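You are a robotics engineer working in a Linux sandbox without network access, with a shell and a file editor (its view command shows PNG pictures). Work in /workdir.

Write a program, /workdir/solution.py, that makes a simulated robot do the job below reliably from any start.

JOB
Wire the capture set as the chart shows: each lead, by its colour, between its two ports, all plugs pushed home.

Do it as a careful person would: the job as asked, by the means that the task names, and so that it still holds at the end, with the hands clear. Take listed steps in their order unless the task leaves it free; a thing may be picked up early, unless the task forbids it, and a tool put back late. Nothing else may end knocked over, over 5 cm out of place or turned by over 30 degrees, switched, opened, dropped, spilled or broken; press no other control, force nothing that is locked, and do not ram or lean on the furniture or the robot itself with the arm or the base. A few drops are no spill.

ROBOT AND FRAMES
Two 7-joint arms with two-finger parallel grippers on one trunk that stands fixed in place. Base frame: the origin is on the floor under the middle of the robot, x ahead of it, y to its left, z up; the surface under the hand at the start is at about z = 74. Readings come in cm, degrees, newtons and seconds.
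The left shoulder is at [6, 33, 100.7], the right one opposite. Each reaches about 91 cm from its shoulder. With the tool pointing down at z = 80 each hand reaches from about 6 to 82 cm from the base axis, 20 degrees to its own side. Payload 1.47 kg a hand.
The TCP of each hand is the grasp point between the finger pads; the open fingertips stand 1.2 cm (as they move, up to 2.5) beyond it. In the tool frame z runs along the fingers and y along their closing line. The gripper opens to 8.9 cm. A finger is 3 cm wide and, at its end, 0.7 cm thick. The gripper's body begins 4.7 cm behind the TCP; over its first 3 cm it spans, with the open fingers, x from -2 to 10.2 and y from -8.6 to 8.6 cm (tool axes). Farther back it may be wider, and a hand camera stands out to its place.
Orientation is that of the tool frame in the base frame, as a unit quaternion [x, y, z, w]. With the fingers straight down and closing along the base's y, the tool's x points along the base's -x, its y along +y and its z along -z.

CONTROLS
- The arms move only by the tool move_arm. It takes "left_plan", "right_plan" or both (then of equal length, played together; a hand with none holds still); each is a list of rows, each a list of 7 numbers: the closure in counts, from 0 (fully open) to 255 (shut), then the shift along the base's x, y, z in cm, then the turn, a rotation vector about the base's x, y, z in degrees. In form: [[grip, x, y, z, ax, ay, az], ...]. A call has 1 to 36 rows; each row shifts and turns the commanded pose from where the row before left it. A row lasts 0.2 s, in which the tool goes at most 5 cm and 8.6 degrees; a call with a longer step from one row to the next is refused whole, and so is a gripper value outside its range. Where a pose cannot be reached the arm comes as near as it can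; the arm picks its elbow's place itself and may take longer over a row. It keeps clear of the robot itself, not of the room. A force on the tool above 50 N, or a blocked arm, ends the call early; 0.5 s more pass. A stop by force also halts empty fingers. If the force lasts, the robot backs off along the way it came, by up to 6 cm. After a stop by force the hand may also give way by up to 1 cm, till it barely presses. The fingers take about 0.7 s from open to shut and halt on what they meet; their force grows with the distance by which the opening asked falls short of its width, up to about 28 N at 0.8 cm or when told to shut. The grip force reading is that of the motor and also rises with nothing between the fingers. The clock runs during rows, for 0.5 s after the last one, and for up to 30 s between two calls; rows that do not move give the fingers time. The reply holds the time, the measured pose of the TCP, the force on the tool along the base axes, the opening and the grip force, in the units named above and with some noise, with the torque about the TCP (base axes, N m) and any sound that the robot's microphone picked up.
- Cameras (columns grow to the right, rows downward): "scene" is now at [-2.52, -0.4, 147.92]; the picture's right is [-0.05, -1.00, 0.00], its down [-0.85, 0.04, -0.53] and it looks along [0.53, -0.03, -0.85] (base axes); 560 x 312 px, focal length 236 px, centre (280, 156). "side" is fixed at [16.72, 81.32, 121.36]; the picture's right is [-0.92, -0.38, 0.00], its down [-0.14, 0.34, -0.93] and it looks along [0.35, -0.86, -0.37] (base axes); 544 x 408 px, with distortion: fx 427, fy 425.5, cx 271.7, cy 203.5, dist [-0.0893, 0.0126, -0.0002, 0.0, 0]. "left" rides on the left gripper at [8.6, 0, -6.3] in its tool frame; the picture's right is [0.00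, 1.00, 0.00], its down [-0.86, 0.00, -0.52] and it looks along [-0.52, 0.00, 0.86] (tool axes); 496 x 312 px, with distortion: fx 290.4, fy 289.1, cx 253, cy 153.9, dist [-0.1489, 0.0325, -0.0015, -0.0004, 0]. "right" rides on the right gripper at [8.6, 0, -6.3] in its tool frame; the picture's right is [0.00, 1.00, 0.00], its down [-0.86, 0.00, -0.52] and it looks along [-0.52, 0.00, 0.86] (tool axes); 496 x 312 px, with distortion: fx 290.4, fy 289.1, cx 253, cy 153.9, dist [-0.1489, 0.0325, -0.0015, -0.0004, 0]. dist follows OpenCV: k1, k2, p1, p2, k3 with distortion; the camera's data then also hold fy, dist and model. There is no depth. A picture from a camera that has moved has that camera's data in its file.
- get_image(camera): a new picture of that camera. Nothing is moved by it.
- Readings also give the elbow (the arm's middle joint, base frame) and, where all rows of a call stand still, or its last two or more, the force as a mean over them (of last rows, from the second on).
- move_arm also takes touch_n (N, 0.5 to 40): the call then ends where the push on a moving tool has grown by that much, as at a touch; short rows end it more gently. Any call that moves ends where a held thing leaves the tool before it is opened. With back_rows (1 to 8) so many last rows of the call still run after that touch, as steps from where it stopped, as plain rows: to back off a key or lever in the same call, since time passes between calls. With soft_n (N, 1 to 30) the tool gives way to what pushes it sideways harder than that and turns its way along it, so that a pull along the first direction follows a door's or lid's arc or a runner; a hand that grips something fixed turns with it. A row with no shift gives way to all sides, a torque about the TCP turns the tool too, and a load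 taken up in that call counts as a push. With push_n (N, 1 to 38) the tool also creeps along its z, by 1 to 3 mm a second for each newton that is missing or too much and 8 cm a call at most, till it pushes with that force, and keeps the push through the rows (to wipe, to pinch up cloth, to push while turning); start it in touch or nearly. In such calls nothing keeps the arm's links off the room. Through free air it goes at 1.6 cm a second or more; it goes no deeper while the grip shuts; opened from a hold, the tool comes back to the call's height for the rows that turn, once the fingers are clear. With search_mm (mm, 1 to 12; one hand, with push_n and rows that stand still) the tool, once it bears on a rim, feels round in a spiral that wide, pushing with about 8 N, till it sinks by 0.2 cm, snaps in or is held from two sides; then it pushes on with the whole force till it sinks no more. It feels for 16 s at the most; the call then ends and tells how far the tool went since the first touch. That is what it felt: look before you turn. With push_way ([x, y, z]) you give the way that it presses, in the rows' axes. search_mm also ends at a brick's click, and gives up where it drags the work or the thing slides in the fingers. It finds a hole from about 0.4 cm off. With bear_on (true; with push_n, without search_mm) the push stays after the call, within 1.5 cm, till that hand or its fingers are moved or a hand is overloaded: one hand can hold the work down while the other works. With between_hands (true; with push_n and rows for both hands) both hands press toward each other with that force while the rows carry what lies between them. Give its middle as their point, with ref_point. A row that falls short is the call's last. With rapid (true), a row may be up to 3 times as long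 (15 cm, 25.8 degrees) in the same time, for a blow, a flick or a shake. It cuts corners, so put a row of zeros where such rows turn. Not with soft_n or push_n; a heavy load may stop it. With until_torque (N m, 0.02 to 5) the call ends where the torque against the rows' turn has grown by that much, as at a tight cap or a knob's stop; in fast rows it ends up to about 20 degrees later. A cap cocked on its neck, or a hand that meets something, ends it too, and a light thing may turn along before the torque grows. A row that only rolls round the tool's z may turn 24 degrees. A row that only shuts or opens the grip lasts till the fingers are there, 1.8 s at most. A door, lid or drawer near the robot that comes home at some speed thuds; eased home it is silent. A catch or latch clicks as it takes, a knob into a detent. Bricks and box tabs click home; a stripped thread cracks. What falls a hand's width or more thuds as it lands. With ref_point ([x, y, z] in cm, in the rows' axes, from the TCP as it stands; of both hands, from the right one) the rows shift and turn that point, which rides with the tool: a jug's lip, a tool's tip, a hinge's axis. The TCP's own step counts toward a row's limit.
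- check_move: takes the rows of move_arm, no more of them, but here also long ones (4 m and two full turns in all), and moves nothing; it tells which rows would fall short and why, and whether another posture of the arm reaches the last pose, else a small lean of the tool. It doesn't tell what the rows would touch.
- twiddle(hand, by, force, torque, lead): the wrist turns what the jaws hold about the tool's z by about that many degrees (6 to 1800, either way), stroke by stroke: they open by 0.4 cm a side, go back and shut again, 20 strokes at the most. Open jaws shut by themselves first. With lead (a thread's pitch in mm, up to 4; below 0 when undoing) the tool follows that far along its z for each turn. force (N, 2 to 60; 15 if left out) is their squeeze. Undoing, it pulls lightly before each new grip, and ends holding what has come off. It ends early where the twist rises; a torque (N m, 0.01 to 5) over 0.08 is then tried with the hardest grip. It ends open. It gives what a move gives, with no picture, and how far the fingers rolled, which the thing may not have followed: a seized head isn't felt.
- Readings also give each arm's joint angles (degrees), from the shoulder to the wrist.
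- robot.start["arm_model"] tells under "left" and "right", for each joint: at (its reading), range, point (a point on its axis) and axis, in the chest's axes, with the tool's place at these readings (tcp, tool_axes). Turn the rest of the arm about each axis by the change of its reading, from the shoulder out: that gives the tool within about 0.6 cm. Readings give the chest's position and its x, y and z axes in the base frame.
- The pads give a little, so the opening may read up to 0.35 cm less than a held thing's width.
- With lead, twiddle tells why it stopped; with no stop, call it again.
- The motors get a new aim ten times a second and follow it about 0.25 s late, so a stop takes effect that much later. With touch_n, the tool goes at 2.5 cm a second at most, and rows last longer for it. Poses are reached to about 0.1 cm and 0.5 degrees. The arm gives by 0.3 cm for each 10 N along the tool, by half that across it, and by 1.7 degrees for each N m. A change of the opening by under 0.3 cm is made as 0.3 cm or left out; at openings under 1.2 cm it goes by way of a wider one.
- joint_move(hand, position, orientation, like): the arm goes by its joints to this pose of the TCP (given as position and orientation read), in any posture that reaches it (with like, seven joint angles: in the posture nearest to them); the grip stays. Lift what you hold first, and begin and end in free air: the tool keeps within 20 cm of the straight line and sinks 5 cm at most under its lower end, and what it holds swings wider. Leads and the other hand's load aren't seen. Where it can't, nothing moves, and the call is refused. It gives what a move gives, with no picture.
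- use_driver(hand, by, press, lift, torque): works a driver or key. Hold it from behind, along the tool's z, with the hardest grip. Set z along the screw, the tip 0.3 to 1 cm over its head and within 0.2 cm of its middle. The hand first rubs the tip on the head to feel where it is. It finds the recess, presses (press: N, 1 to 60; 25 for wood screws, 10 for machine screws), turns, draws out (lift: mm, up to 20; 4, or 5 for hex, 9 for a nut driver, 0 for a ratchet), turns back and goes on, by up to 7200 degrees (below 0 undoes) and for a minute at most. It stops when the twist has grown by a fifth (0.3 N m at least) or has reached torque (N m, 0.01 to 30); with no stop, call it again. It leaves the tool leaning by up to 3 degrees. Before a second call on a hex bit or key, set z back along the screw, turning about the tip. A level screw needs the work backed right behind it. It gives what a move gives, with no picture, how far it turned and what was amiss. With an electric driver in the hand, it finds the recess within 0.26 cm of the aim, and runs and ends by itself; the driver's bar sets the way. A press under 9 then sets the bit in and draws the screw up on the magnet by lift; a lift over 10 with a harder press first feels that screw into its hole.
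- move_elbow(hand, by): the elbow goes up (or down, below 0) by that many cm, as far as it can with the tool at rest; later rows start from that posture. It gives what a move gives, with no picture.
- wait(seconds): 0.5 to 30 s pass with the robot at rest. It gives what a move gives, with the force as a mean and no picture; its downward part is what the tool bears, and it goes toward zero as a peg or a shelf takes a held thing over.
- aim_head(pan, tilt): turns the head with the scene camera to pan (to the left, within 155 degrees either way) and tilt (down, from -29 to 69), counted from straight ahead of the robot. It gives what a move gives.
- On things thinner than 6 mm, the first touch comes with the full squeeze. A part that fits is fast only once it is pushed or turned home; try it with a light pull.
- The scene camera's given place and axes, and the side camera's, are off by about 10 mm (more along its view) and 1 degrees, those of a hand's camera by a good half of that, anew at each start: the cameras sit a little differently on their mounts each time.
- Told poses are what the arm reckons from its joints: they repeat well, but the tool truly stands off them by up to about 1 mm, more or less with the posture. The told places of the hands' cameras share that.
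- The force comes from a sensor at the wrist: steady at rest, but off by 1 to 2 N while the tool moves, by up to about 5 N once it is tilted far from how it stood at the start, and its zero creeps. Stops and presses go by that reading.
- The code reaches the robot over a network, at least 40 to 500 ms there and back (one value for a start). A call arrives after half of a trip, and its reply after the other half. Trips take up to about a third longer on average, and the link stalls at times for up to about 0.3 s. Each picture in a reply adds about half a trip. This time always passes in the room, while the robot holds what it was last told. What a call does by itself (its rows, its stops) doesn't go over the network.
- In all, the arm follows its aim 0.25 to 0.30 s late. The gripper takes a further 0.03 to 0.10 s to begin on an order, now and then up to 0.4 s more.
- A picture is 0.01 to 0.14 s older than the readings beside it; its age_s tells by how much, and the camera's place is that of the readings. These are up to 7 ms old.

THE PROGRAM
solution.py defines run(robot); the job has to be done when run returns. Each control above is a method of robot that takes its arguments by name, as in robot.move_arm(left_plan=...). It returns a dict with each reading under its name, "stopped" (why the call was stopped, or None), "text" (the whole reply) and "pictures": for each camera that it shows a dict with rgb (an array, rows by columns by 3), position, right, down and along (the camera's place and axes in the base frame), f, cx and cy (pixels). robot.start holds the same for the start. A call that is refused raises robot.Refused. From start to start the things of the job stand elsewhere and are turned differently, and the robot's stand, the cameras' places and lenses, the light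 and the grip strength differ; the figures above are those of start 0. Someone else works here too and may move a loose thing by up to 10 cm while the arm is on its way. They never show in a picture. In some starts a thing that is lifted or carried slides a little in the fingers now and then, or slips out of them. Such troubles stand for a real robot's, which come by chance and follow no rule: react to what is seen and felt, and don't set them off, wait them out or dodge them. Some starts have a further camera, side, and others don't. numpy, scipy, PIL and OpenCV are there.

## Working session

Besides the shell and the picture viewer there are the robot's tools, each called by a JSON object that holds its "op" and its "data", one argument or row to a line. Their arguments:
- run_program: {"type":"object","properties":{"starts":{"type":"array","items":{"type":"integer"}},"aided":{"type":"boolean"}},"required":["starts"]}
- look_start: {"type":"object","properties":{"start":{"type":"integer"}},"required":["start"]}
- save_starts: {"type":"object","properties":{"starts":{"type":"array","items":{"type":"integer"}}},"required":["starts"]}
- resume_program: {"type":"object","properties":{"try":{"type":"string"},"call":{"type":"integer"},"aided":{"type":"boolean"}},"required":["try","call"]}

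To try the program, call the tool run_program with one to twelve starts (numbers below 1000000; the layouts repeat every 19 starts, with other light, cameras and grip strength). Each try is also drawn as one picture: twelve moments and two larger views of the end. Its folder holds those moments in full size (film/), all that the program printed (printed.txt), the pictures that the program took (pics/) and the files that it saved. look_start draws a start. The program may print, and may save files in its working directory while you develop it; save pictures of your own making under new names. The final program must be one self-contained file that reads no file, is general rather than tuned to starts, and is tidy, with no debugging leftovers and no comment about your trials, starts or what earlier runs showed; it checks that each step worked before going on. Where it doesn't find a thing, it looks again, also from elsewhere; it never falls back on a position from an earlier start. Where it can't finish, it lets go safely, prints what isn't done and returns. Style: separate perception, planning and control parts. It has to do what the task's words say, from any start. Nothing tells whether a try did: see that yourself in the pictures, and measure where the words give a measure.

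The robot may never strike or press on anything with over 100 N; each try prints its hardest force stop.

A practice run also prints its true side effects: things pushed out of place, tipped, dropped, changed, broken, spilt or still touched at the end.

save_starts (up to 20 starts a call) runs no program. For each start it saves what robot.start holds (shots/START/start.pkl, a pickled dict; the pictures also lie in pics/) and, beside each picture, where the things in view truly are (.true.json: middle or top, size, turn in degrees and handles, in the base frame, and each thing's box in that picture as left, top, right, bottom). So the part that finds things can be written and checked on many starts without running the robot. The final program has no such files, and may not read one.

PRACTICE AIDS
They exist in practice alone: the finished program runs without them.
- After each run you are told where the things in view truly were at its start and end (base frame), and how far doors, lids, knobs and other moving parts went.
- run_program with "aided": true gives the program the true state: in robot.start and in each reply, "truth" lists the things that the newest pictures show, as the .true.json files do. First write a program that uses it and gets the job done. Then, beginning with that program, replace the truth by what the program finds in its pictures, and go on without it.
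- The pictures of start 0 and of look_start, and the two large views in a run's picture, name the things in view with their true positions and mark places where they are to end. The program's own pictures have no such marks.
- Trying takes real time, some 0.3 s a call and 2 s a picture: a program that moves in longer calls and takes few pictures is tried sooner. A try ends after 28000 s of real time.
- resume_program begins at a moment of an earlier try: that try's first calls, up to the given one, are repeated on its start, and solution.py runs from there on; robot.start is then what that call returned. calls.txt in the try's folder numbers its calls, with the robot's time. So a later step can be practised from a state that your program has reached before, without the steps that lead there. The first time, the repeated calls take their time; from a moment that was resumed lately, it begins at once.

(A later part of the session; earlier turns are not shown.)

```bash
cd /workdir && cat src/g_job.py
```

```text
# ======================================================================================
# Control: looking
# ======================================================================================

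HOVER = 8.0


class Scene:
    """What is known of the bench, and the looks that find it out."""

    def __init__(self, robot):
        self.bench = Bench(NOMINAL_TABLE)
        self.hands = Hands(robot, self.bench)
        self.face = None
        self.row = []
        self.felt_offsets, self.correction = [np.zeros(3)], np.zeros(3)
        self.ports = {}
        self.leads = {}
        self.crossings = {}

    @property
    def unwired(self):
        return [colour for colour, ports in self.ports.items() if not all(port.filled for port in ports)]

    @property
    def clutter(self):
        return self.bench.clutter(self.leads.values()) & (self.bench.cells[..., 0] > self.face - 30)

    def look_down(self, x, y, height=42.0):
        """Maps the bench from above a point."""
        place = np.array([x, y, self.bench.height + height])
        arm = self.hands.go(camera_pose(place, 0, 3), camera_pose(place, 180, -3))
        self.bench.update(arm.view(past_the_fingers(*arm.pictures_open_and_shut())), place, 0.85 * height)

    def feel_bench(self):
        """Takes the bench's height from a touch at a bare spot."""
        room = self.bench.distance_to(self.bench.bare < 0.5)
        spots = placed(patch((-22, -14), (-12, 12), 1), [self.face, 0, self.bench.height], 0)
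        spot = spots[self.bench.read(room, spots).argmax()]
        arm = self.hands.go(*((spot + UP * (FINGERTIP + 3), tool_rotation(yaw)) for yaw in (0, 180)), gap=1.5)
        arm.grip(0)
        if not arm.feel_to((spot + UP * (FINGERTIP - 3), arm.rotation)):
            raise Setback("the bench was not felt")
        self.bench.set_height(arm.position[2] - FINGERTIP)

    def look_ahead(self, back, y, height, pitch):
        pose = np.array([self.face - back, y, self.bench.height + height]), tool_rotation(0, pitch)
        return self.hands.go(pose, gap=FULLY_OPEN)

    def learn_wiring(self, middle):
        """Reads the chart and finds the ports that it speaks of, looking about a y."""
        for back, aside in ((13, 2), (10, 0), (14, 8), (12, -5), (18, 2)):
            chart = read_chart(self.look_ahead(back, middle + aside, 31, 58).picture())
            if chart:
                break
        else:
            raise Setback("the chart could not be read")
        for back, stands in ((8, (26, 14, 2, -10, -22)), (9, (-36, -26, -16, -6, 4, 14, 24, 34))):
            views = [self.look_ahead(back, middle + aside, 15, 32).view() for aside in stands]
            face = find_face(views, self.bench.height, self.face + np.arange(-3, 2, 0.25))
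            row = find_ports(views, face, self.bench.height, 2 * len(chart))
            if row and all(row[k].is_round == KINDS[colour].round_port for colour in chart for k in chart[colour]):
                self.face, self.row, self.bench.front = face, row, face - BENCH_DEPTH
                self.ports = {colour: [row[k] for k in chart[colour]] for colour in chart}
                return
        raise Setback("the ports were not found")

    def get_bearings(self):
        """Finds the bench, the chart and the ports."""
        for arm in self.hands.arms:
            self.hands.park(arm)
        self.look_down(40, 0, 46)
        self.face = self.bench.back_edge()
        leads = filter(None, (find_lead(self.bench, colour) for colour in KINDS))
        middle = np.mean([plug.centre[1] for lead in leads for plug in lead.plugs] or [0])
        self.feel_bench()
        self.learn_wiring(middle)
        self.look_down(self.face - 19, self.row[-1].place[1] - 12)
        self.look_down(self.face - 19, self.row[0].place[1] - 8)

    def correct_ports(self, offset):
        """Takes in by how much a port was felt to be off its place, and shifts all ports to suit, as far
        as that is more than a plug's play."""
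        self.felt_offsets.append(self.correction + offset)
        typical = np.median(self.felt_offsets, axis=0)
        shift = typical - np.clip(typical, -0.06, 0.06) - self.correction
        self.correction = self.correction + shift
        DEBUG.append(('felt', offset, self.correction))
        for port in self.row:
            port.place = port.place + shift

    def survey(self, y):
        """Finds every lead that is not wired yet, looking first above a y, then from elsewhere."""
        middle = np.mean([port.place[1] for port in self.row]) - 5
        first = np.clip(y, middle - 22, middle + 8)
        for back, y, height in ((19, first, 42), (19, middle - 22, 42), (19, middle + 14, 42), (15, first, 32),
                                (27, first, 40), (24, middle, 36), (14, middle + 14, 32), (14, middle - 10, 32)):
            with contextlib.suppress(Setback):
                self.look_down(self.face - back, y, height)
            found = {colour: find_lead(self.bench, colour) for colour in self.unwired}
            self.leads = {colour: lead for colour, lead in found.items() if lead}
            if len(self.leads) == len(found):
                break
        for colour in found.keys() - self.leads.keys():
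            loose = not any(port.filled for port in self.ports[colour])
            if loose and (lead := find_lead(self.bench, colour, heaped=True)):
                self.leads[colour] = lead
        for colour, lead in self.leads.items():
            for port in self.ports[colour]:
                if min(np.linalg.norm((plug.centre - port.place)[:2]) for plug in lead.plugs) > 4:
                    port.filled = False

    def look_at_crossing(self, first, second):
        """The colours of the upper and the lower of two leads that meet; both ways round if they are woven."""
        points = meeting_points(first, second)
        place = (points.min(0) + points.max(0)) / 2 + UP * 25
        view = self.hands.go(camera_pose(place, 0, 0), camera_pose(place, 180, 0), gap=FULLY_OPEN).view()
        return {(upper.colour, lower.colour) for upper, lower in ((first, second), (second, first))
                if lies_under(view, lower, upper)}

    def covers(self):
        """The colours of the upper and the lower lead wherever two loose ones cross."""
        for pair in itertools.combinations(sorted(self.leads), 2):
            first, second = (self.leads[colour] for colour in pair)
            if not len(meeting_points(first, second)):
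                self.crossings.pop(pair, None)
            elif pair not in self.crossings:
                with contextlib.suppress(Setback):
                    self.crossings[pair] = self.look_at_crossing(first, second)
                    DEBUG.append(('cross', pair, self.crossings[pair]))
        return set().union(*self.crossings.values())

    def forget(self, lead):
        """Drops what is known of how a lead lies."""
        self.bench.forget(lead)
        self.crossings = {pair: order for pair, order in self.crossings.items() if lead.colour not in pair}


# ======================================================================================
# Control: moving a lead
# ======================================================================================


def take_cable(arm, pinch):
    """Feels down to the bench on both sides of a cable and shuts the fingers on it."""
    arm.descend(pinch.pose(2.5))
    arm.feel_to(pinch.pose(-0.5))
    DEBUG.append(('down', arm.position - pinch.pose(0)[0]))
    arm.shift(UP * 0.08)
    arm.grip(0)
    DEBUG.append(('gap', arm.gap))
    if not 0.1 < arm.gap < 0.5:
        raise Setback("the fingers did not get the cable alone")


def move_lead(scene, lead, move, way):
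    """Looks at a lead's cable from near by, takes it, and brings the lead to lie as the move has it."""
    arm = way.arm
    for most_turn in (50, 50, 360):
        seen_from = way.pinch
        scene.hands.bring(arm, seen_from.pose(HOVER), way.posture, FULLY_OPEN)
        view = arm.view()
        scene.bench.update(view, seen_from.point, 5.5)
        lead = followed(view, lead, seen_from.point)
        if not lead:
            raise Setback("the lead is not where it was seen")
        scene.leads[lead.colour] = lead
        way = choose_way(scene.bench, scene.clutter, lead, move, [arm], favoured=seen_from)
        if not way:
            raise Setback("the fingers find no room at the cable")
        if way.pinch.is_near(seen_from, turn=most_turn):
            break
    else:
        raise Setback("there is no steady place to take the cable")
    DEBUG.append(('pinch', arm.side, way.pinch.point, way.pinch.yaw, way.pinch.gap, way.pinch.off_middle, float(way.pinch.cost)))
    scene.hands.bring(arm, way.pinch.pose(HOVER), way.posture, way.pinch.gap)
    take_cable(arm, way.pinch)
    scene.forget(lead)
    peel, over, lay = way.course
    with arm.holding(arm.pose, move.way_back(lead, way.pinch)):
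        arm.glide(*peel, step=2, within=4)
        arm.glide(*over, step=2, rest=4, within=4)
    arm.glide(*lay[:-1], step=1.5, within=2)
    arm.feel_to(lay[-1], step=0.4, force=6)
    arm.grip(2.2)
    arm.shift(UP * 3, step=1.5)


# ======================================================================================
# Control: plugging in
# ======================================================================================

OVERTRAVEL = 0.6
INSERTION_TILTS = (0.5, -3, 4, -6.5, 7.5)


def take_plug(arm, plug, pose):
    """Comes down on a plug and shuts the fingers on it. Returns by how much the grasp is higher than
    meant, as it is where a finger comes to rest on a cable."""
    arm.descend(raised(pose, 2))
    if arm.feel_to(pose, step=0.25, force=4):
        arm.shift(UP * 0.06)
    high = arm.position[2] - pose[0][2]
    if high > 0.5:
        raise Setback("the fingers met something beside the plug")
    arm.grip(0)
    DEBUG.append(('gap', arm.gap, high))
    if abs(arm.gap - plug.kind.width) > 0.22:
        raise Setback("the fingers did not get the plug squarely")
    return high


def release_plug(arm, colour, port):
    """Lets go of a plug in its port and goes to where the camera sees it well."""
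    home = home_grasp(colour, port)
    arm.grip(KINDS[colour].width + 0.8)
    arm.glide(raised((arm.position, home[1]), 3, back=0.5), raised(home, HOVER, back=1), step=1.5, rest=1)


def hover_over_port(scene, colour, port):
    return scene.hands.go(raised(home_grasp(colour, port), HOVER, back=1), gap=KINDS[colour].width + 0.8)


def take_plug_at_port(arm, colour, port, front):
    take_plug(arm, seated_plug(colour, port), raised(home_grasp(colour, port), 0, back=port.place[0] - front))


def unplug(scene, colour, port):
    """Draws a plug out of its port and puts it down on the bench."""
    home, spot = home_grasp(colour, port), plug_grasp(free_spot(scene.bench, colour, port))
    arm = hover_over_port(scene, colour, port)
    front = plug_front(arm.view(), colour, port)
    if front is not None:
        take_plug_at_port(arm, colour, port, front)
        arm.glide(raised(home, 0, back=3), step=0.5)
        arm.glide(raised(home, 2, back=5), raised(spot, 3), step=2)
        arm.feel_to(spot)
        arm.grip(KINDS[colour].width + 0.8)
        arm.shift(UP * 3, step=1.5)
    port.filled = False


def see_home(scene, arm, colour, port, snapped):
    """Looks at a port from above and pushes its plug on until it is home; tells whether it had to.
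    Each camera has an error of its own, so a plug is judged by where this one has seen plugs that were home.
    A plug that has just snapped in and bears a further push is home wherever it is seen."""
    for pushes in range(4):
        front = plug_front(arm.view(), colour, port)
        if front is None:
            port.filled = False
            raise Setback(f"the {colour} plug is not in its port")
        out = arm.seats.get(port, np.median([*arm.seats.values()] or port.place[0])) - front
        DEBUG.append(('short', arm.side, out))
        if out < (0.35 if snapped or pushes else 0.15) or pushes and (snapped or not arm.seats):
            arm.seats[port] = front
            return pushes > 0
        if pushes < 3:
            take_plug_at_port(arm, colour, port, front)
            arm.prepare_push()
            arm.push(home_grasp(colour, port)[0][0] + OVERTRAVEL)
            snapped = snapped or arm.heard_snap
            release_plug(arm, colour, port)
    unplug(scene, colour, port)
    raise Setback(f"the {colour} plug does not go home")


def insert(arm, kind, port, home):
    """Pushes the plug that is held before a port into it until it snaps in, and returns by how much that
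    was off the place aimed at. A plug that is held up at the rim feels round for the hole; one that jams
    inside is drawn back and tried again with its tip raised or lowered."""
    for tilt in INSERTION_TILTS:
        pose = tilted(home, port.place, tilt)
        arm.feel_to(raised(pose, 0, back=kind.tip + 0.4), step=0.3, force=6)
        farthest, rim = pose[0][0] + OVERTRAVEL, pose[0][0] - kind.tip + 0.1
        DEBUG.append(('tilt', tilt, pose[0]))
        arm.prepare_push()
        arm.push(farthest, rim)
        if not arm.heard_snap and arm.position[0] < rim + 0.15:
            arm.feel_for_hole()
            arm.push(farthest)
        if arm.heard_snap:
            return arm.position - pose[0]
        arm.shift([-kind.tip - 1, 0, 0], step=0.5)
    raise Setback("the plug does not go into its port")


def approach_plug(scene, colour, plug, home):
    """Brings the hand that can take a plug home over it, looking at it from the side on the way;
    returns the arm and the plug as it truly lies."""
    pose = plug_grasp(plug)
    between = [(pose[0] + (home[0] - pose[0]) * share + UP * 6, tool_rotation(wrap(plug.yaw) * (1 - share), PLUG_PITCH))
               for share in (0.33, 0.67)]
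    from_clutter = scene.bench.distance_to(scene.clutter)
    looks = {aside: raised((pose[0] + aside * heading(plug.yaw + 90), pose[1]), HOVER + 2)
             for aside in (13, -13, 9, -9, 0)}
    room = {aside: scene.bench.read(from_clutter, look[0][None])[0] for aside, look in looks.items()}
    for aside in sorted(looks, key=lambda aside: -abs(aside) - 0.1 * room[aside]):
        ways = scene.hands.ways([[looks[aside], pose, *between, home]]) if room[aside] > 6.5 or not aside else []
        if ways:
            break
    else:
        raise Setback(f"no hand reaches both the {colour} plug and its port")
    arm, _, posture = ways[0]
    scene.hands.bring(arm, looks[aside], posture, plug.kind.width + PLUG_PLAY)
    from_the_side = arm.view()
    arm.glide(raised(pose, HOVER), rest=1)
    from_above = arm.view()
    fitted, amiss = fit_plug(from_above, colour, plug)
    pitch = find_pitch([from_above, from_the_side], colour, fitted) if aside else 0.0
    DEBUG.append(('stereo', aside, pitch))
    if pitch:
        fitted, amiss = fit_plug(from_above, colour, replace(fitted, pitch=pitch).resting_on(scene.bench.height))
    DEBUG.append(('fit', arm.side, fitted.centre, fitted.yaw, amiss, fitted.centre - plug.centre))
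    if amiss > 0.3:
        raise Setback(f"the {colour} plug is not where it was seen")
    if is_under_cable(from_above, colour, fitted):
        scene.bench.shun(plug.centre)
        raise Setback(f"another lead lies on the {colour} plug")
    return arm, fitted


def plug_in(scene, lead, plug, port):
    """Takes a loose plug to its port and pushes it home. The plug is drawn back before it is lifted, as
    its tip may lie under a cable, and it is put down again if it is felt to be caught."""
    home = home_grasp(lead.colour, port)
    arm, plug = approach_plug(scene, lead.colour, plug, home)
    held_home = raised(home, take_plug(arm, plug, plug_grasp(plug)))
    scene.forget(lead)
    taken = arm.pose
    drawn_back = arm.position - heading(plug.yaw) * (plug.kind.tip + 0.9), arm.rotation
    with arm.holding(taken, [raised(taken, 0.5)]):
        arm.glide(raised(drawn_back, 0.5), step=0.4, within=3, touch_n=6)
        arm.glide(raised(drawn_back, 4), step=0.5, within=3, touch_n=6)
    with arm.holding(taken, [raised(taken, 7), raised(taken, 2)]):
        arm.glide(raised(drawn_back, 7), raised(held_home, 5, back=plug.kind.tip + 2.9), step=2)
        arm.glide(raised(held_home, 0, back=plug.kind.tip + 1.4), step=1.5)
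        scene.correct_ports(insert(arm, plug.kind, port, held_home))
    port.filled = True
    release_plug(arm, lead.colour, port)
    see_home(scene, arm, lead.colour, port, snapped=True)


def inspect(scene):
    """Looks at every port; tells whether all plugs were found home without another push."""
    colours = {port: colour for colour, ports in scene.ports.items() for port in ports}
    return not any([see_home(scene, hover_over_port(scene, colours[port], port), colours[port], port, snapped=False)
                    for port in scene.row])


# ======================================================================================
# Control: the job
# ======================================================================================

MOST_STEPS = 70
MOST_SETBACKS_IN_A_ROW = 12


class Job:
    """Looks, plans one step, does it, and looks again, until every plug is home."""

    def __init__(self, robot):
        self.scene = Scene(robot)
        self.moves, self.failures = collections.Counter(), collections.Counter()
        self.last_moves = {}
        self.deed, self.changed_y = (None, "look"), 0.0
        self.done = False

    def surcharges(self):
        """What makes deeds dearer: that they have failed, or that a lead has been moved often."""
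        dearer = collections.Counter({deed: count ** 2 for deed, count in self.failures.items()})
        dearer.update({(colour, "move"): 0.5 * (count - 1) for colour, count in self.moves.items()})
        return dearer

    def plan(self):
        """The lead to go on with, where it is to go and, for a move, the way to make it: the first step
        of the cheapest order that the arms can carry out. A lead's last move is not repeated, as it would
        end the same way."""
        scene = self.scene
        bench, clutter, arms = scene.bench, scene.clutter, scene.hands.arms
        order = Order(bench, scene.leads, scene.ports, scene.row, clutter, scene.covers(), self.surcharges())
        for colour, move in self.last_moves.items():
            order.bar((colour, HERE), move, within=1)
        while True:
            run = order.best()
            ways = {(lie, move): choose_way(bench, clutter, order.shape(lie), move, arms, scene.leads if k else ())
                    for k, (lie, move) in enumerate(run) if move != WIRED and not isinstance(lie[1], Site)}
            if all(ways.values()):
                return order.shape(run[0][0]), run[0][1], ways.get(run[0])
            for step in ways:
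                if not ways[step]:
                    DEBUG.append(('barred', _show((step[0][0], step[1]))))
                    order.bar(*step, within=5)

    def wire(self, lead, plug, port):
        self.deed, self.changed_y = (lead.colour, "wire"), lead.middle[1]
        self.last_moves.pop(lead.colour, None)
        plug_in(self.scene, lead, plug, port)

    def move(self, lead, move, way):
        self.deed, self.changed_y = (lead.colour, type(move)), lead.middle[1]
        try:
            move_lead(self.scene, lead, move, way)
        except Setback:
            self.scene.bench.shun(way.pinch.point)
            raise
        self.changed_y = move.outcome(lead).area[:, 1].mean()
        self.moves[lead.colour] += 1
        self.last_moves[lead.colour] = move
        for deed in ("wire", Site, Tug):
            del self.failures[lead.colour, deed]

    def finish(self, colour, filled, empty):
        """Wires the second plug of a lead; where that can't be done, takes the first one out again."""
        lead = self.scene.leads.get(colour)
        if lead and self.failures[colour, "wire"] < 3:
            self.wire(lead, max(lead.plugs, key=lambda plug: np.linalg.norm(plug.centre - filled.place)), empty)
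        else:
            self.deed, self.changed_y = (colour, "unplug"), filled.place[1]
            unplug(self.scene, colour, filled)

    def work_on_leads(self):
        """Finishes a lead that is half wired, or else does the first step of the cheapest order."""
        scene = self.scene
        scene.survey(self.changed_y)
        for colour in scene.unwired:
            empty, other = sorted(scene.ports[colour], key=lambda port: port.filled)
            if other.filled:
                self.finish(colour, other, empty)
                return
        if not scene.leads:
            raise Setback("no loose lead is to be seen")
        lead, move, way = self.plan()
        if move == WIRED:
            self.wire(lead, *first_move(lead, scene.ports[lead.colour])[1:])
        else:
            self.move(lead, move, way)

    def step(self):
        self.deed = None, "look"
        if not self.scene.ports:
            self.scene.get_bearings()
            self.changed_y = np.mean([port.place[1] for port in self.scene.row])
        elif self.scene.unwired:
            self.work_on_leads()
        else:
            self.done = inspect(self.scene)
        del self.failures[self.deed]
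        self.scene.bench.shunned[:] = False

    def work(self):
        setbacks = 0
        for _ in range(MOST_STEPS):
            try:
                self.step()
                setbacks = 0
            except Exception as trouble:  # a refused call or a senseless picture is a setback like any other
                print(f"Setback: {trouble}.")
                setbacks += 1
                self.failures[self.deed] += 1
                self.scene.crossings.clear()
                self.scene.hands.let_go()
            if self.done or setbacks >= MOST_SETBACKS_IN_A_ROW:
                return

    def leave(self):
        """Takes both hands clear and tells how the job stands."""
        for arm in self.scene.hands.arms:
            with contextlib.suppress(Setback):
                self.scene.hands.park(arm)
        unwired = self.scene.unwired if self.scene.ports else list(KINDS)
        if self.done:
            print("Done: all plugs were seen home in their ports.")
        elif unwired:
            print(f"Not done: these leads are not wired: {', '.join(unwired)}.")
        else:
            print("Not done: not every plug was seen to be home.")


def run(robot):
    job = Job(robot)
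    job.work()
    job.leave()
```

```bash
cd /workdir && cat src/f_arm.py && cat src/a_head.py
```

```text
# ======================================================================================
# Control: the arms
# ======================================================================================

MOST_PUSH = 20.0


class Setback(Exception):
    """A step did not work; the job may go on after a fresh look."""


class Arm:
    """One arm with its gripper and its camera."""

    def __init__(self, robot, side):
        self.robot, self.side, self.reading = robot, side, robot.start
        self.kinematics = Kinematics(side, robot.start)
        self.closure = 0.0
        self.parked = self.heard_snap = False
        self.idle_force = np.zeros(3)
        self.mount_error = self.bench_chroma = None
        self.seats = {}

    @property
    def position(self):
        return np.array(self.reading[f"{self.side}_position"])

    @property
    def rotation(self):
        return Rotation.from_quat(self.reading[f"{self.side}_orientation"])

    @property
    def pose(self):
        return self.position, self.rotation

    @property
    def posture(self):
        return np.array(self.reading[f"{self.side}_joint angles"], float)

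    @property
    def gap(self):
        return self.reading[f"{self.side}_finger_gap"]

    @property
    def force(self):
        force = self.reading.get(f"{self.side}_mean force", self.reading[f"{self.side}_contact_force"])
        return force - self.idle_force

    def row(self, shift=(0, 0, 0), swing=(0, 0, 0)):
        return [self.closure, *map(float, shift), *map(float, swing)]

    def still(self, count):
        return [self.row()] * count

    def rows(self, poses, step):
        """Rows that lead through the poses in straight lines."""
        rows = []
        for start, end in itertools.pairwise([self.pose, *poses]):
            count, shift, swing = glide_steps(start, end, step, 8)
            rows += [self.row(shift, swing)] * count
        return rows

    def play(self, rows, **options):
        """Plays rows; returns why they were stopped, if they were."""
        self.parked = False
        for first in range(0, len(rows), 36):
            self.reading = self.robot.move_arm(**{f"{self.side}_plan": rows[first:first + 36]}, **options)
            self.heard_snap |= "snap" in str(self.reading.get("heard"))
            if self.reading["stopped"]:
                return self.reading["stopped"]
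        return None

    def glide(self, *poses, step=3.0, rest=0, within=0.8, **options):
        """Goes through poses in free air, and has to end within that distance of the last."""
        stopped = self.play(self.rows(poses, step) + self.still(rest), **options)
        if not stopped and np.linalg.norm(self.position - poses[-1][0]) > within / 3:
            stopped = self.play(self.rows(poses[-1:], step) + self.still(rest), **options)
        if stopped or np.linalg.norm(self.position - poses[-1][0]) > within:
            raise Setback(f"the {self.side} hand did not get where it was sent: {stopped or 'out of reach'}")

    def descend(self, pose):
        """Glides down among the things on the bench, ready to stop at a touch."""
        self.glide(pose, step=0.5, touch_n=5)

    def shift(self, by, step=3.0):
        """Goes by that much in free air, or as far as it can."""
        stopped = self.play(self.rows([(self.position + by, self.rotation)], step))
        if stopped:
            raise Setback(f"the {self.side} hand was stopped: {stopped}")

    def feel_to(self, pose, step=0.2, force=3.0):
        """Goes slowly to a pose; tells whether it touched something on the way."""
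        return bool(self.play(self.rows([pose], step), touch_n=force))

    def grip(self, gap):
        closure = float(np.interp(gap, [0, 1.56, 2.63, 3.67, 5.38, FULLY_OPEN], [255, 210, 180, 150, 100, 0]))
        if closure != self.closure:
            self.closure = closure
            self.play(self.still(2))

    @contextlib.contextmanager
    def holding(self, origin, way_back):
        """While this lasts, a setback puts what is still held back at its origin, by way of these poses."""
        try:
            yield
        except Setback:
            self.play(self.still(4))
            if self.gap > 0.1:
                up = np.r_[self.position[:2], max(self.position[2], way_back[0][0][2])], self.rotation
                if not self.play(self.rows([up, *way_back], 1.5)):
                    self.feel_to(origin, step=0.3)
            raise

    def prepare_push(self):
        """Takes the force at rest as zero and begins to listen for a snap."""
        self.play(self.still(3))
        self.idle_force = self.idle_force + self.force
        self.heard_snap = False

    def push(self, farthest, rim=-np.inf):
        """Pushes the held plug along x in small steps, giving way to the sides, until it snaps, bears the
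        most force, is at the farthest x, or is held up before the rim's x. Then it eases off."""
        aim = self.position
        for _ in range(16):
            shift = np.r_[np.clip(0.08 * (MOST_PUSH + 2 + self.force[0]), 0.1, 0.35), 0.05 * self.force[1:]]
            stopped = self.play([self.row(shift)] + self.still(2))
            aim, x, push = aim + shift, self.position[0], -self.force[0]
            DEBUG.append(('   step', self.position - [farthest - 0.6, 0, 0], self.force.round(), self.heard_snap))
            if stopped or self.heard_snap or x > farthest or push > (MOST_PUSH if x > rim else MOST_PUSH / 2):
                break
        self.play(([] if stopped else [self.row(self.position - aim)]) + self.still(2))
        DEBUG.append(('   eased', self.force.round()))

    def feel_for_hole(self):
        self.play(self.still(3), push_n=9, push_way=[1, 0, 0], search_mm=5)
        DEBUG.append(('search', self.position, self.force, self.reading.get(f'the {self.side} tool went since the first touch'), (self.reading['stopped'] or '')[28:90]))

    def is_near(self, pose, posture):
        """Whether a short glide brings the arm to a pose, and about into a posture."""
        postures = np.array([self.posture, posture])
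        own, wished = self.kinematics.follow(self.kinematics.follow(postures, pose), pose)
        return not self.parked and np.linalg.norm(self.position - pose[0]) < 8 and np.abs(own - wished).max() < 7

    def travel(self, pose, posture):
        """Goes by the joints to a pose high above the bench; tells whether there was a way."""
        try:
            self.reading = self.robot.joint_move(hand=self.side, position=pose[0].tolist(),
                                                 orientation=pose[1].as_quat().tolist(), like=posture.tolist())
        except self.robot.Refused:
            return False
        self.parked = False
        if self.reading["stopped"]:
            raise Setback(f"the {self.side} arm was stopped: {self.reading['stopped']}")
        return True

    def picture(self):
        return self.robot.get_image(camera=self.side)["pictures"][self.side]

    def pictures_open_and_shut(self):
        pictures = {}
        for gap in (0, FULLY_OPEN) if self.closure > 127 else (FULLY_OPEN, 0):
            self.grip(gap)
            pictures[gap] = self.picture()
        return pictures[FULLY_OPEN], pictures[0]

    def view(self, picture=None):
        return View(picture or self.picture(), self.mount_error, self.bench_chroma)


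class Hands:
    """The two arms: one works at a time, while the other waits high up at its own side."""

    def __init__(self, robot, bench):
        self.arms = [Arm(robot, side) for side in SIDES]
        self.bench = bench

    def pass_over(self, arm, pose, posture=None):
        """Takes an arm by its joints to above a pose; tells whether there was a way. The hand dips where
        the posture changes much, so both ends of the way are raised until it stays clear."""
        start, kinematics = arm.pose, arm.kinematics
        if posture is None:
            posture = kinematics.course([pose])[0]
        for extra in (0, 5, 10, 15):
            rise = above(self.bench, start, extra)[0] - arm.position
            if rise[2] > 1:
                arm.shift(rise)
            end = above(self.bench, pose, extra)
            posture = kinematics.follow(posture[None], end)[0]
            if kinematics.lowest(arm.posture, posture) > self.bench.height + TALLEST:
                break
        DEBUG.extend([('extra', extra, kinematics.lowest(arm.posture, posture) - self.bench.height)] * (extra > 0))
        return arm.travel(end, posture)

    def travel(self, arm, pose, posture=None):
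        """Takes an arm to above a pose, if need be by way of a place over the middle of the bench."""
        if not self.pass_over(arm, pose, posture):
            between = np.array([40, 12 * SIDES[arm.side], self.bench.height + 36]), tool_rotation(45 * SIDES[arm.side])
            if not (self.pass_over(arm, between) and self.pass_over(arm, pose, posture)):
                raise Setback(f"the {arm.side} arm found no way")

    def park(self, arm):
        if not arm.parked:
            self.travel(arm, (np.array([27.0, 42 * SIDES[arm.side], 136]), tool_rotation(70 * SIDES[arm.side])))
            arm.parked = True

    def ways(self, courses):
        """The ways to go through one of these courses of poses, the easiest first: each an arm, the
        course's number and the posture to begin in."""
        found = []
        for arm, (number, poses) in itertools.product(self.arms, enumerate(courses)):
            posture, effort = arm.kinematics.course([above(self.bench, poses[0]), *poses])
            if effort < 100:
                found.append((effort + 15 * arm.parked, arm, number, posture))
        return [way[1:] for way in sorted(found, key=lambda way: way[0])]

    def bring(self, arm, pose, posture, gap=None):
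        """Brings an arm to a pose from above, with the other one out of its way and the fingers at a gap."""
        for other in self.arms:
            if other is not arm:
                self.park(other)
        if arm.mount_error is None:
            self.calibrate(arm)
        if gap:
            arm.grip(gap)
        if not arm.is_near(pose, posture):
            self.travel(arm, pose, posture)
        if np.linalg.norm(arm.position - pose[0]) > 0.3 or (pose[1] * arm.rotation.inv()).magnitude() > 0.03:
            arm.glide(pose, rest=1)

    def go(self, *poses, gap=None):
        """Brings the arm that does it most easily to one of these poses, and returns that arm."""
        for arm, number, posture in self.ways([[pose] for pose in poses]):
            with contextlib.suppress(Setback):
                self.bring(arm, poses[number], posture, gap)
                return arm
        raise Setback("no arm gets to that place")

    def calibrate(self, arm):
        """Learns how an arm's camera sits and what colour the bench has in it, with the fingers seen
        against the bench."""
        for x, y in ((36, 0), (33, 8), (39, -8), (31, -14)):
            pose = np.array([x, y, self.bench.height + 34]), tool_rotation(0, -40)
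            self.travel(arm, pose)
            pictures = arm.pictures_open_and_shut()
            error = find_mount_error(*pictures)
            if error is not None:
                arm.mount_error = error - told_mount_error(pictures[0], arm.pose)
                DEBUG.append(('mount', arm.side, error, arm.mount_error[2]))
                arm.bench_chroma = bench_colour(past_the_fingers(*pictures), pose[0] - UP * 34)
                return
        raise Setback(f"the {arm.side} camera does not show its fingers clearly")

    def let_go(self):
        """Whatever went wrong: opens the fingers if they hold something, and gets clear."""
        for arm in self.arms:
            if not arm.parked:
                arm.play(arm.still(1))
                if arm.closure == 255:
                    arm.grip(arm.gap + 1.0)
                arm.play(arm.rows([above(self.bench, arm.pose)], 2))


"""Wire the capture set as its chart shows.

The robot finds the ports and reads the chart, lays the leads out so that none is in another's
way, and then takes each plug to its port and pushes it home. Units: cm, degrees, newtons.
"""
import collections
import contextlib
import functools
import heapq
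import itertools
from dataclasses import dataclass, replace

import cv2
import numpy as np
from scipy import ndimage
from scipy.optimize import least_squares
from scipy.sparse import csr_matrix
from scipy.sparse.csgraph import dijkstra
from scipy.spatial import ConvexHull, cKDTree
from scipy.spatial.transform import Rotation

# ======================================================================================
# What is known of the kit and of the robot
# ======================================================================================


@dataclass(frozen=True)
class Kind:
    """A sort of plug: the size of its moulded body, the length of its metal tip, its port's shape."""
    length: float
    width: float
    height: float
    tip: float
    round_port: bool


KINDS = {
    "orange": Kind(3.0, 1.7, 1.1, 0.9, False),
    "blue": Kind(3.0, 2.1, 1.2, 0.9, False),
    "yellow": Kind(3.0, 2.1, 1.2, 0.9, False),
    "green": Kind(3.0, 1.2, 1.2, 1.4, True),
}
BOOT_LENGTH = 0.9
CABLE_RADIUS = 0.18
CABLE_LEVEL = 0.3
CABLE_LENGTH = 34.5
CABLE_STEP = 0.25
NOMINAL_TABLE = 74.0
BENCH_DEPTH = 32.5
TALLEST = 14.0

SIDES = {"left": 1, "right": -1}
SHOULDER = np.array([6.0, 33.0, 100.7])
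WRIST_BEHIND_TCP = 24.7
WRIST_REACH = (25.0, 69.5)
NEAREST_X = 19.3
FULLY_OPEN = 8.87
FINGER_HALF_WIDTH = 1.55
FINGER_THICKNESS = 0.7
FINGERTIP = 2.53
HAND_CORNERS = np.array([(0, 4.5, 2), (0, -4.5, 2), (0, 8.6, -4.7), (0, -8.6, -4.7), (10.2, 0, -4.7)])
UP = np.array([0.0, 0.0, 1.0])
CAMERA_ORIGIN = np.array([8.63, 0.0, -6.35])
CAMERA_AXES = np.array([[0.0, 1.0, 0.0], [-0.8558, 0.0, -0.5173], [-0.5173, 0.0, 0.8558]])


def heading(yaw):
    """The level unit vector at this angle from the base's x."""
    return np.array([np.cos(np.radians(yaw)), np.sin(np.radians(yaw)), 0.0])


def bearing(vector):
    return float(np.degrees(np.arctan2(vector[1], vector[0])))


def wrap(angle):
    return (angle + 180) % 360 - 180


def unit(vectors):
    return vectors / np.maximum(np.linalg.norm(vectors, axis=-1, keepdims=True), 1e-9)


def placed(points, origin, yaw):
    """Points given in a thing's own axes, for the thing at this origin and heading."""
    return origin + np.asarray(points, float) @ np.array([heading(yaw), heading(yaw + 90), UP])


def patch(xs, ys, step=0.2):
    """Points that fill a level rectangle."""
    x, y = np.meshgrid(*(np.linspace(low, high, int(round((high - low) / step)) + 1) for low, high in (xs, ys)))
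    return np.c_[x.ravel(), y.ravel(), np.zeros(x.size)]


def evenly_spaced(points, step):
    along = np.r_[0, np.cumsum(np.linalg.norm(np.diff(points, axis=0), axis=1))]
    return np.stack([np.interp(np.arange(0, along[-1] + 1e-6, step), along, column) for column in points.T], 1)


def tool_rotation(yaw, pitch=0.0):
    """Fingers down and closing along y, then leaned forward by pitch and turned by yaw."""
    return Rotation.from_euler("yz", [-pitch, yaw], degrees=True) * Rotation.from_quat([0, 1, 0, 0])


def tool_yaw(rotation):
    return bearing(rotation.apply([-1, 0, 0]))
```

```bash
cd /workdir && sed -n 1,330p src/e_plan.py
```

```text
# ======================================================================================
# Planning: postures
# ======================================================================================


def within_reach(side, points, way=-UP):
    """Whether this hand, pointing that way, reaches the points and stays clear of the robot itself."""
    span = np.linalg.norm(points - way * WRIST_BEHIND_TCP - SHOULDER * [1, SIDES[side], 1], axis=-1)
    clear = (from_other_arm(side, points) > 20) & (points[..., 0] > NEAREST_X)
    return (span > WRIST_REACH[0]) & (span < WRIST_REACH[1]) & clear


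def from_other_arm(side, points):
    return np.linalg.norm((points - SHOULDER * [1, -SIDES[side], 1])[..., :2], axis=-1)


def glide_steps(start, end, step, turn):
    """The number of equal steps from one pose to another, and the shift and the turn of each."""
    shift, swing = end[0] - start[0], (end[1] * start[1].inv()).as_rotvec(degrees=True)
    count = int(max(1, np.ceil(np.linalg.norm(shift) / step), np.ceil(np.linalg.norm(swing) / turn)))
    return count, shift / count, swing / count


class Kinematics:
    """An arm's joints, for many postures at once. Like the arm itself, they follow the tool with the
    least turning."""
    EASY_LOW = np.array([-60, -90, -10, 25, -100, -30, -155.0])
    EASY_HIGH = np.array([130, 90, -10, 160, 100, 150, 155.0])
    ELBOW_ROOM = (12.0, 52.0)
    LEVER = 20.0

    def __init__(self, side, start):
        model, chest, chest_axes = start["arm_model"][side], start["chest position"], np.array(start["chest axes"])
        self.side = side
        self.zero = np.array(model["at"], float)
        self.points = np.array(model["point"]) @ chest_axes + chest
        self.axes = unit(np.array(model["axis"]) @ chest_axes)
        self.tcp = np.array(model["tcp"]) @ chest_axes + chest
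        self.tool = (np.array(model["tool_axes"]) @ chest_axes).T
        self.low, self.high = np.array(model["range"], float).T + [[2], [-2]]

    def chain(self, postures):
        """The tool's place and axes, and each joint's axis as a point and a direction."""
        turns = Rotation.from_rotvec((self.axes * (postures - self.zero)[..., None]).reshape(-1, 3), degrees=True)
        turns = turns.as_matrix().reshape(len(postures), -1, 3, 3)
        frame, shift, points, axes = np.tile(np.eye(3), (len(postures), 1, 1)), 0, [], []
        for k, (point, axis) in enumerate(zip(self.points, self.axes)):
            points.append(frame @ point + shift)
            axes.append(frame @ axis)
            frame = frame @ turns[:, k]
            shift = points[-1] - frame @ point
        return frame @ self.tcp + shift, frame @ self.tool, np.stack(points, 1), np.stack(axes, 1)

    def lowest(self, first, last):
        """How low the hand comes while the joints turn evenly from one posture to another."""
        tcp, tool, _, _ = self.chain(np.linspace(first, last, 25))
        return (tcp[:, 2:] + tool[:, 2] @ HAND_CORNERS.T).min()

    def forward(self, postures, pose):
        """By how much the tool misses a pose; a point on each joint's axis; how each joint moves the tool."""
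        tcp, tool, points, axes = self.chain(postures)
        askew = (pose[1] * Rotation.from_matrix(tool).inv()).as_rotvec()
        return (np.c_[pose[0] - tcp, self.LEVER * askew], points,
                np.concatenate([np.cross(axes, tcp[:, None] - points), self.LEVER * axes], 2))

    def toward(self, postures, pose, free):
        """The postures after one step toward a pose with the free joints."""
        miss, _, effects = self.forward(postures, pose)
        effects = effects * free[..., None]
        damped = effects.transpose(0, 2, 1) @ effects + np.eye(6)
        step = np.degrees(effects @ np.linalg.solve(damped, miss[..., None]))[..., 0]
        return postures + step / np.maximum(np.abs(step).max(1, keepdims=True) / 25, 1)

    def follow(self, postures, pose):
        for _ in range(2):
            wished = self.toward(postures, pose, np.ones_like(postures))
            postures = np.clip(wished, self.low, self.high)
            if (postures != wished).any():
                postures = np.clip(self.toward(postures, pose, postures == wished), self.low, self.high)
        return postures

    def effort(self, postures, pose):
        """How hard each posture is on the arm: over 100 where it falls short or crowds something."""
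        miss, points, _ = self.forward(postures, pose)
        strain = (postures - np.clip(postures, self.EASY_LOW, self.EASY_HIGH)) * [1, 1, 0.2, 1, 1, 1, 1]
        at_stop = np.maximum(6 - np.minimum(postures - self.low, self.high - postures), 0)
        elbow = points[:, 3, 1] * SIDES[self.side]
        elbow_out = np.maximum(self.ELBOW_ROOM[0] - elbow, elbow - self.ELBOW_ROOM[1])
        crowded = (elbow_out > 0) | (from_other_arm(self.side, np.vstack([points[0, 5], pose[0]])).min() < 17)
        return (np.linalg.norm(strain, axis=1) + 3 * at_stop.max(1) + 3 * np.maximum(elbow_out + 8, 0)
                + 300 * np.linalg.norm(miss, axis=1) + 100 * crowded)

    def postures(self, pose):
        """Postures that hold the tool at a pose, with the elbow swung from far on one side to far on the other."""
        pair, onward, found = np.array([[45.0, 0, -10, 100, 0, 80, 0]] * 2), np.outer([1, -1], np.eye(7)[2]), []
        for _ in range(16):
            pair = self.toward(pair, pose, np.arange(7) != 2)
        for _ in range(14):
            found.append(pair)
            idle = np.linalg.svd(self.forward(pair, pose)[2])[0][..., -1]
            onward = idle * np.sign((idle * onward).sum(1, keepdims=True))
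            pair = self.toward(pair + 14 * onward, pose, np.ones(7))
        found = np.array([pair[0] for pair in found[:0:-1]] + [pair[1] for pair in found])
        return np.c_[found[:, :-1], wrap(found[:, -1])]

    def course(self, poses):
        """The posture to begin in for going through the poses, and the greatest effort on the way.
        A posture counts as hard where one that differs a little from it would fail."""
        postures = first = self.follow(np.clip(self.postures(poses[0]), self.low, self.high), poses[0])
        efforts = self.effort(postures, poses[0])
        for start, end in itertools.pairwise(poses):
            count, shift, swing = glide_steps(start, end, 8, 15)
            for k in range(1, count + 1) if efforts.min() < 100 else []:
                pose = start[0] + k * shift, Rotation.from_rotvec(k * swing, degrees=True) * start[1]
                postures = self.follow(postures, pose)
                efforts = np.maximum(efforts, self.effort(postures, pose))
        efforts = np.maximum(efforts, np.minimum(0.7 * ndimage.maximum_filter1d(efforts, 3), 80))
        return first[efforts.argmin()], efforts.min()


def above(bench, pose, extra=0.0):
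    """The pose, raised to where the hand passes over everything on the bench. With extra height, a far
    pose is also drawn in, to stay within reach."""
    rise = max(bench.height + TALLEST + 5 + extra - pose[0][2], 0)
    return raised(pose, rise, back=0.5 * min(rise, extra) * (pose[0][0] > 40))


def raised(pose, height, back=0.0):
    return pose[0] + [-back, 0, height], pose[1]


def tilted(pose, pivot, angle):
    """A pose that faces along x, turned nose up about a point."""
    turn = Rotation.from_euler("y", -angle, degrees=True)
    return pivot + turn.apply(pose[0] - pivot), turn * pose[1]


def camera_pose(place, yaw, tilt):
    """The tool's pose that puts its camera at a place, looking tilt degrees ahead of straight down."""
    rotation = tool_rotation(yaw, tilt - 31)
    return place - rotation.apply(CAMERA_ORIGIN), rotation


# ======================================================================================
# Planning: grasps
# ======================================================================================

PLUG_PITCH = 5.0
PLUG_PLAY = 1.2


def plug_grasp(plug):
    """The tool's pose that holds a plug from behind, the fingers just short of its front and its underside."""
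    lean = np.radians(PLUG_PITCH)
    ahead = FINGERTIP * np.sin(lean) + FINGER_HALF_WIDTH * np.cos(lean)
    below = FINGERTIP * np.cos(lean) + FINGER_HALF_WIDTH * np.sin(lean)
    offset = [plug.kind.length / 2 - 0.5 - ahead, 0, below + 0.13 - plug.kind.height / 2]
    return plug.points(offset), tool_rotation(plug.yaw, plug.pitch + PLUG_PITCH)


def home_grasp(colour, port):
    """The tool's pose that holds a plug home in its port."""
    return plug_grasp(seated_plug(colour, port))


def hands_for_plug(colour, plug, port):
    poses = plug_grasp(plug), home_grasp(colour, port)
    return {side for side in SIDES if all(within_reach(side, at, turn.apply([0, 0, 1])) for at, turn in poses)}


def finger_zone(plug):
    """The part of the bench that has to be bare for taking a plug."""
    side = (plug.kind.width + PLUG_PLAY) / 2 + FINGER_THICKNESS
    return placed(patch((-2.2, 2.0), (-side, side), 0.5), plug.centre, plug.yaw)


def overhead_cost(bench, from_clutter, point, yaw, gap):
    """How badly the gripper's body and camera crowd other things when the fingers are down at a point."""
    side = 4.6 + 0.45 * gap
    outline = np.vstack([patch((-2, 2), (-side, side), 1), patch((-10.2, -2), (-2.5, 2.5), 1)])
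    room = bench.read(from_clutter, placed(outline, point, yaw))
    return 3 * max(1.2 - room.min(), 0) + 3 * np.sqrt((room < 0.1).sum())


def tightness(room):
    """The cost of coming down on a cable with only this much room beside the fingers."""
    return np.where(room < 0.15, np.inf, 8 * np.maximum(0.5 - room, 0))


@dataclass
class Pinch:
    """A place to take a cable, with the tool's yaw, the fingers' opening, the outline that they cover,
    and the way from there into the cable's bend."""
    point: np.ndarray
    yaw: float
    gap: float
    jaws: np.ndarray
    inward: float
    off_middle: float
    cost: float

    @property
    def askew(self):
        """By how much the way into the bend is off the fingers' closing line."""
        return (self.inward - self.yaw) % 180 - 90

    def pose(self, height):
        """The tool's pose with the fingertips this far above the bench."""
        return self.point + UP * (height + FINGERTIP - CABLE_LEVEL), tool_rotation(self.yaw)

    def is_near(self, other, within=2.5, turn=50):
        return np.linalg.norm(self.point - other.point) < within and abs(wrap(self.yaw - other.yaw)) < turn


def cable_places(lead, most_off_middle):
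    """Places about the middle of a lead's cable: each a point, the ways along the cable and into its bend,
    the distance from the middle, and the parts of the lead that lie farther on. A loop is shunned, as it
    would stay on the finger inside it, but a fold is taken by both its strands."""
    count, span, area, looped = len(lead.cable), int(FINGER_HALF_WIDTH / CABLE_STEP), lead.area, lead.looped

    def farther_on(k):
        return np.delete(area, np.s_[max(k - 5 * span, 0):min(k + 5 * span, count)], 0)

    for k in range(2 * span, count - 2 * span, 2):
        before, here, after = lead.cable[[k - span, k, k + span]]
        off_middle = abs(k - count // 2) * CABLE_STEP
        if off_middle <= most_off_middle and not looped[k]:
            yield (before + 2 * here + after) / 4, bearing(after - before), lead.inward, off_middle, farther_on(k)
    if lead.fold:
        point, along = lead.fold
        yield point, along, along + 90, 2.0, farther_on(int(np.median(np.flatnonzero(looped))))


def find_pinches(bench, lead, from_clutter, from_others, most_off_middle):
    """The places on a lead's cable where the fingers find room, the best first."""
    own, square, pinches = cKDTree(lead.cable[:, :2]), patch((-1, 1), (-1, 1)), []
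    for point, along, inward, off_middle, rest in cable_places(lead, most_off_middle):
        far = cKDTree(rest[:, :2])
        for gap in (1.4, 1.8, 2.2) if point[0] >= bench.front - 0.5 else ():
            jaws = placed(square * [FINGER_HALF_WIDTH, gap / 2 + FINGER_THICKNESS, 0], point, along)
            pads = placed(square[np.abs(square[:, 1]) == 1] * [FINGER_HALF_WIDTH, gap / 2, 0], point, along)
            room = min(bench.read(from_others, jaws).min(), far.query(jaws[:, :2])[0].min() - CABLE_RADIUS)
            own_room = own.query(pads[:, :2])[0].min() - CABLE_RADIUS
            cost = (0.4 * min(off_middle, 4 + 0.2 * off_middle) + tightness(room)
                    + tightness(own_room + 0.25) - 0.5 * own_room)
            if np.isfinite(cost):
                for yaw in (along, along + 180):
                    overhead = overhead_cost(bench, from_clutter, point, yaw, gap)
                    pinches.append(Pinch(point, yaw, gap, jaws, inward, off_middle, cost + overhead))
    return sorted(pinches, key=lambda pinch: pinch.cost)


def free_spot(bench, colour, port):
    """Where to put down a plug that is drawn out of a port: the place behind it with the most room."""
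    room = bench.distance_to((bench.bare < 0.5) & (ndimage.maximum_filter(bench.shares[colour], 5) < 0.1))
    plugs = [Plug(KINDS[colour], np.array([*(port.place + shift)[:2], bench.height + KINDS[colour].height / 2]), 0.0)
             for shift in patch((-17, -10), (-6, 6), 1)]

    def worth(plug):
        return min(bench.read(room, finger_zone(plug)).min(), 3) - 0.1 * abs(plug.centre - port.place)[1]

    return max(plugs, key=worth)


# ======================================================================================
# Planning: moving a lead
# ======================================================================================

HANG = 20.5
HANG_HALF_WIDTH = 5.5
LAID_REACH = 17.7
LAID_SPREAD = 9.0
MOST_ASKEW = 40


def plain_lead(colour, plugs):
    """A lead whose cable lies in a plain U behind two plugs."""
    first, second = (plug.tail for plug in plugs)
    depth = (CABLE_LENGTH - 0.5 * np.linalg.norm(first - second)) / 2
    angles = np.linspace(0, np.pi, 60)[:, None]
    cable = ((first + second) / 2 + np.cos(angles) * (first - second) / 2
             - np.abs(np.sin(angles)) ** 0.8 * depth * heading(plugs[0].yaw))
    return Lead(colour, plugs, evenly_spaced(cable, CABLE_STEP))


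@dataclass(eq=False)
class Site:
    """A place to carry a lead to: where the middle of its cable comes to lie, and the way its plugs point.
    A lead lands flat only if it hangs from near its middle and is laid down across the fingers."""
    point: np.ndarray
    yaw: float
    most_off_middle = 3.0

    def outcome(self, lead):
        centres = placed([(LAID_REACH - 0.4, side * LAID_SPREAD / 2, 0) for side in (1, -1)], self.point, self.yaw)
        return plain_lead(lead.colour, [Plug(KINDS[lead.colour], centre, self.yaw) for centre in centres])

    def reached(self, side, points):
        """For each point of a cable, whether this hand can take it here."""
        poses = self.point + np.array([UP * FINGERTIP, heading(self.yaw) * LAID_REACH + UP * (HANG + 8)])
        lifted = np.array([points + UP * FINGERTIP, points + [6, 0, HANG + 8]])
        return within_reach(side, poses).all() & within_reach(side, lifted).all(0)

    @staticmethod
    def awkwardness(pinch):
        return 0.025 * max(abs(pinch.askew) - 25, 0)

    def courses(self, lead, pinch, bench, from_clutter):
        """The courses that may be taken, each with its cost: the tool may swing either way round, and rise
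        to one side so that the hanging lead keeps clear of other things. A lead that is laid aslant to the
        fingers veers, and is aimed the other way by as much."""
        askew = np.clip(pinch.askew, -MOST_ASKEW, MOST_ASKEW)
        aim = Site(self.point, self.yaw - 0.18 * askew)
        short = wrap(aim.yaw - pinch.inward + pinch.askew - askew)
        for swing, aside in itertools.product((short, short - np.copysign(360, short)), (0, 3.5, -3.5, 7, -7)):
            peel, over, _ = course = aim.course(lead, pinch, swing, aside)
            hanging = np.array([at + turn.apply(patch((-HANG_HALF_WIDTH, HANG_HALF_WIDTH), (0, 0), 1))
                                for at, turn in peel + over])
            room = bench.read(from_clutter, np.linspace(hanging[:-1], hanging[1:], 6)).min()
            if not aside or peel[-1][0][0] > max(bench.front + 4.5, NEAREST_X + 2.5):
                yield abs(swing) / 300 + 0.08 * abs(aside) + max(3 - room, 0), course

    def course(self, lead, pinch, swing=0.0, aside=0.0):
        """The tool's poses for peeling a lead off the bench, taking it over, and laying it down plugs first."""
        start = pinch.pose(0)[0]
        to_plugs = (np.mean([plug.centre for plug in lead.plugs], axis=0) - pinch.point) * [1, 1, 0]
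        top = HANG + pinch.off_middle + 5 + max(CABLE_LENGTH - 1 - len(lead.cable) * CABLE_STEP, 0)
        rise = [to_plugs, aside * heading(bearing(to_plugs) + 90), UP * top]
        peel = [(start + np.dot(shares, rise), tool_rotation(pinch.yaw))
                for shares in ((0.15, 0.6, 0.37), (0.5, 1, 0.76), (0.6, 1, 1))]
```

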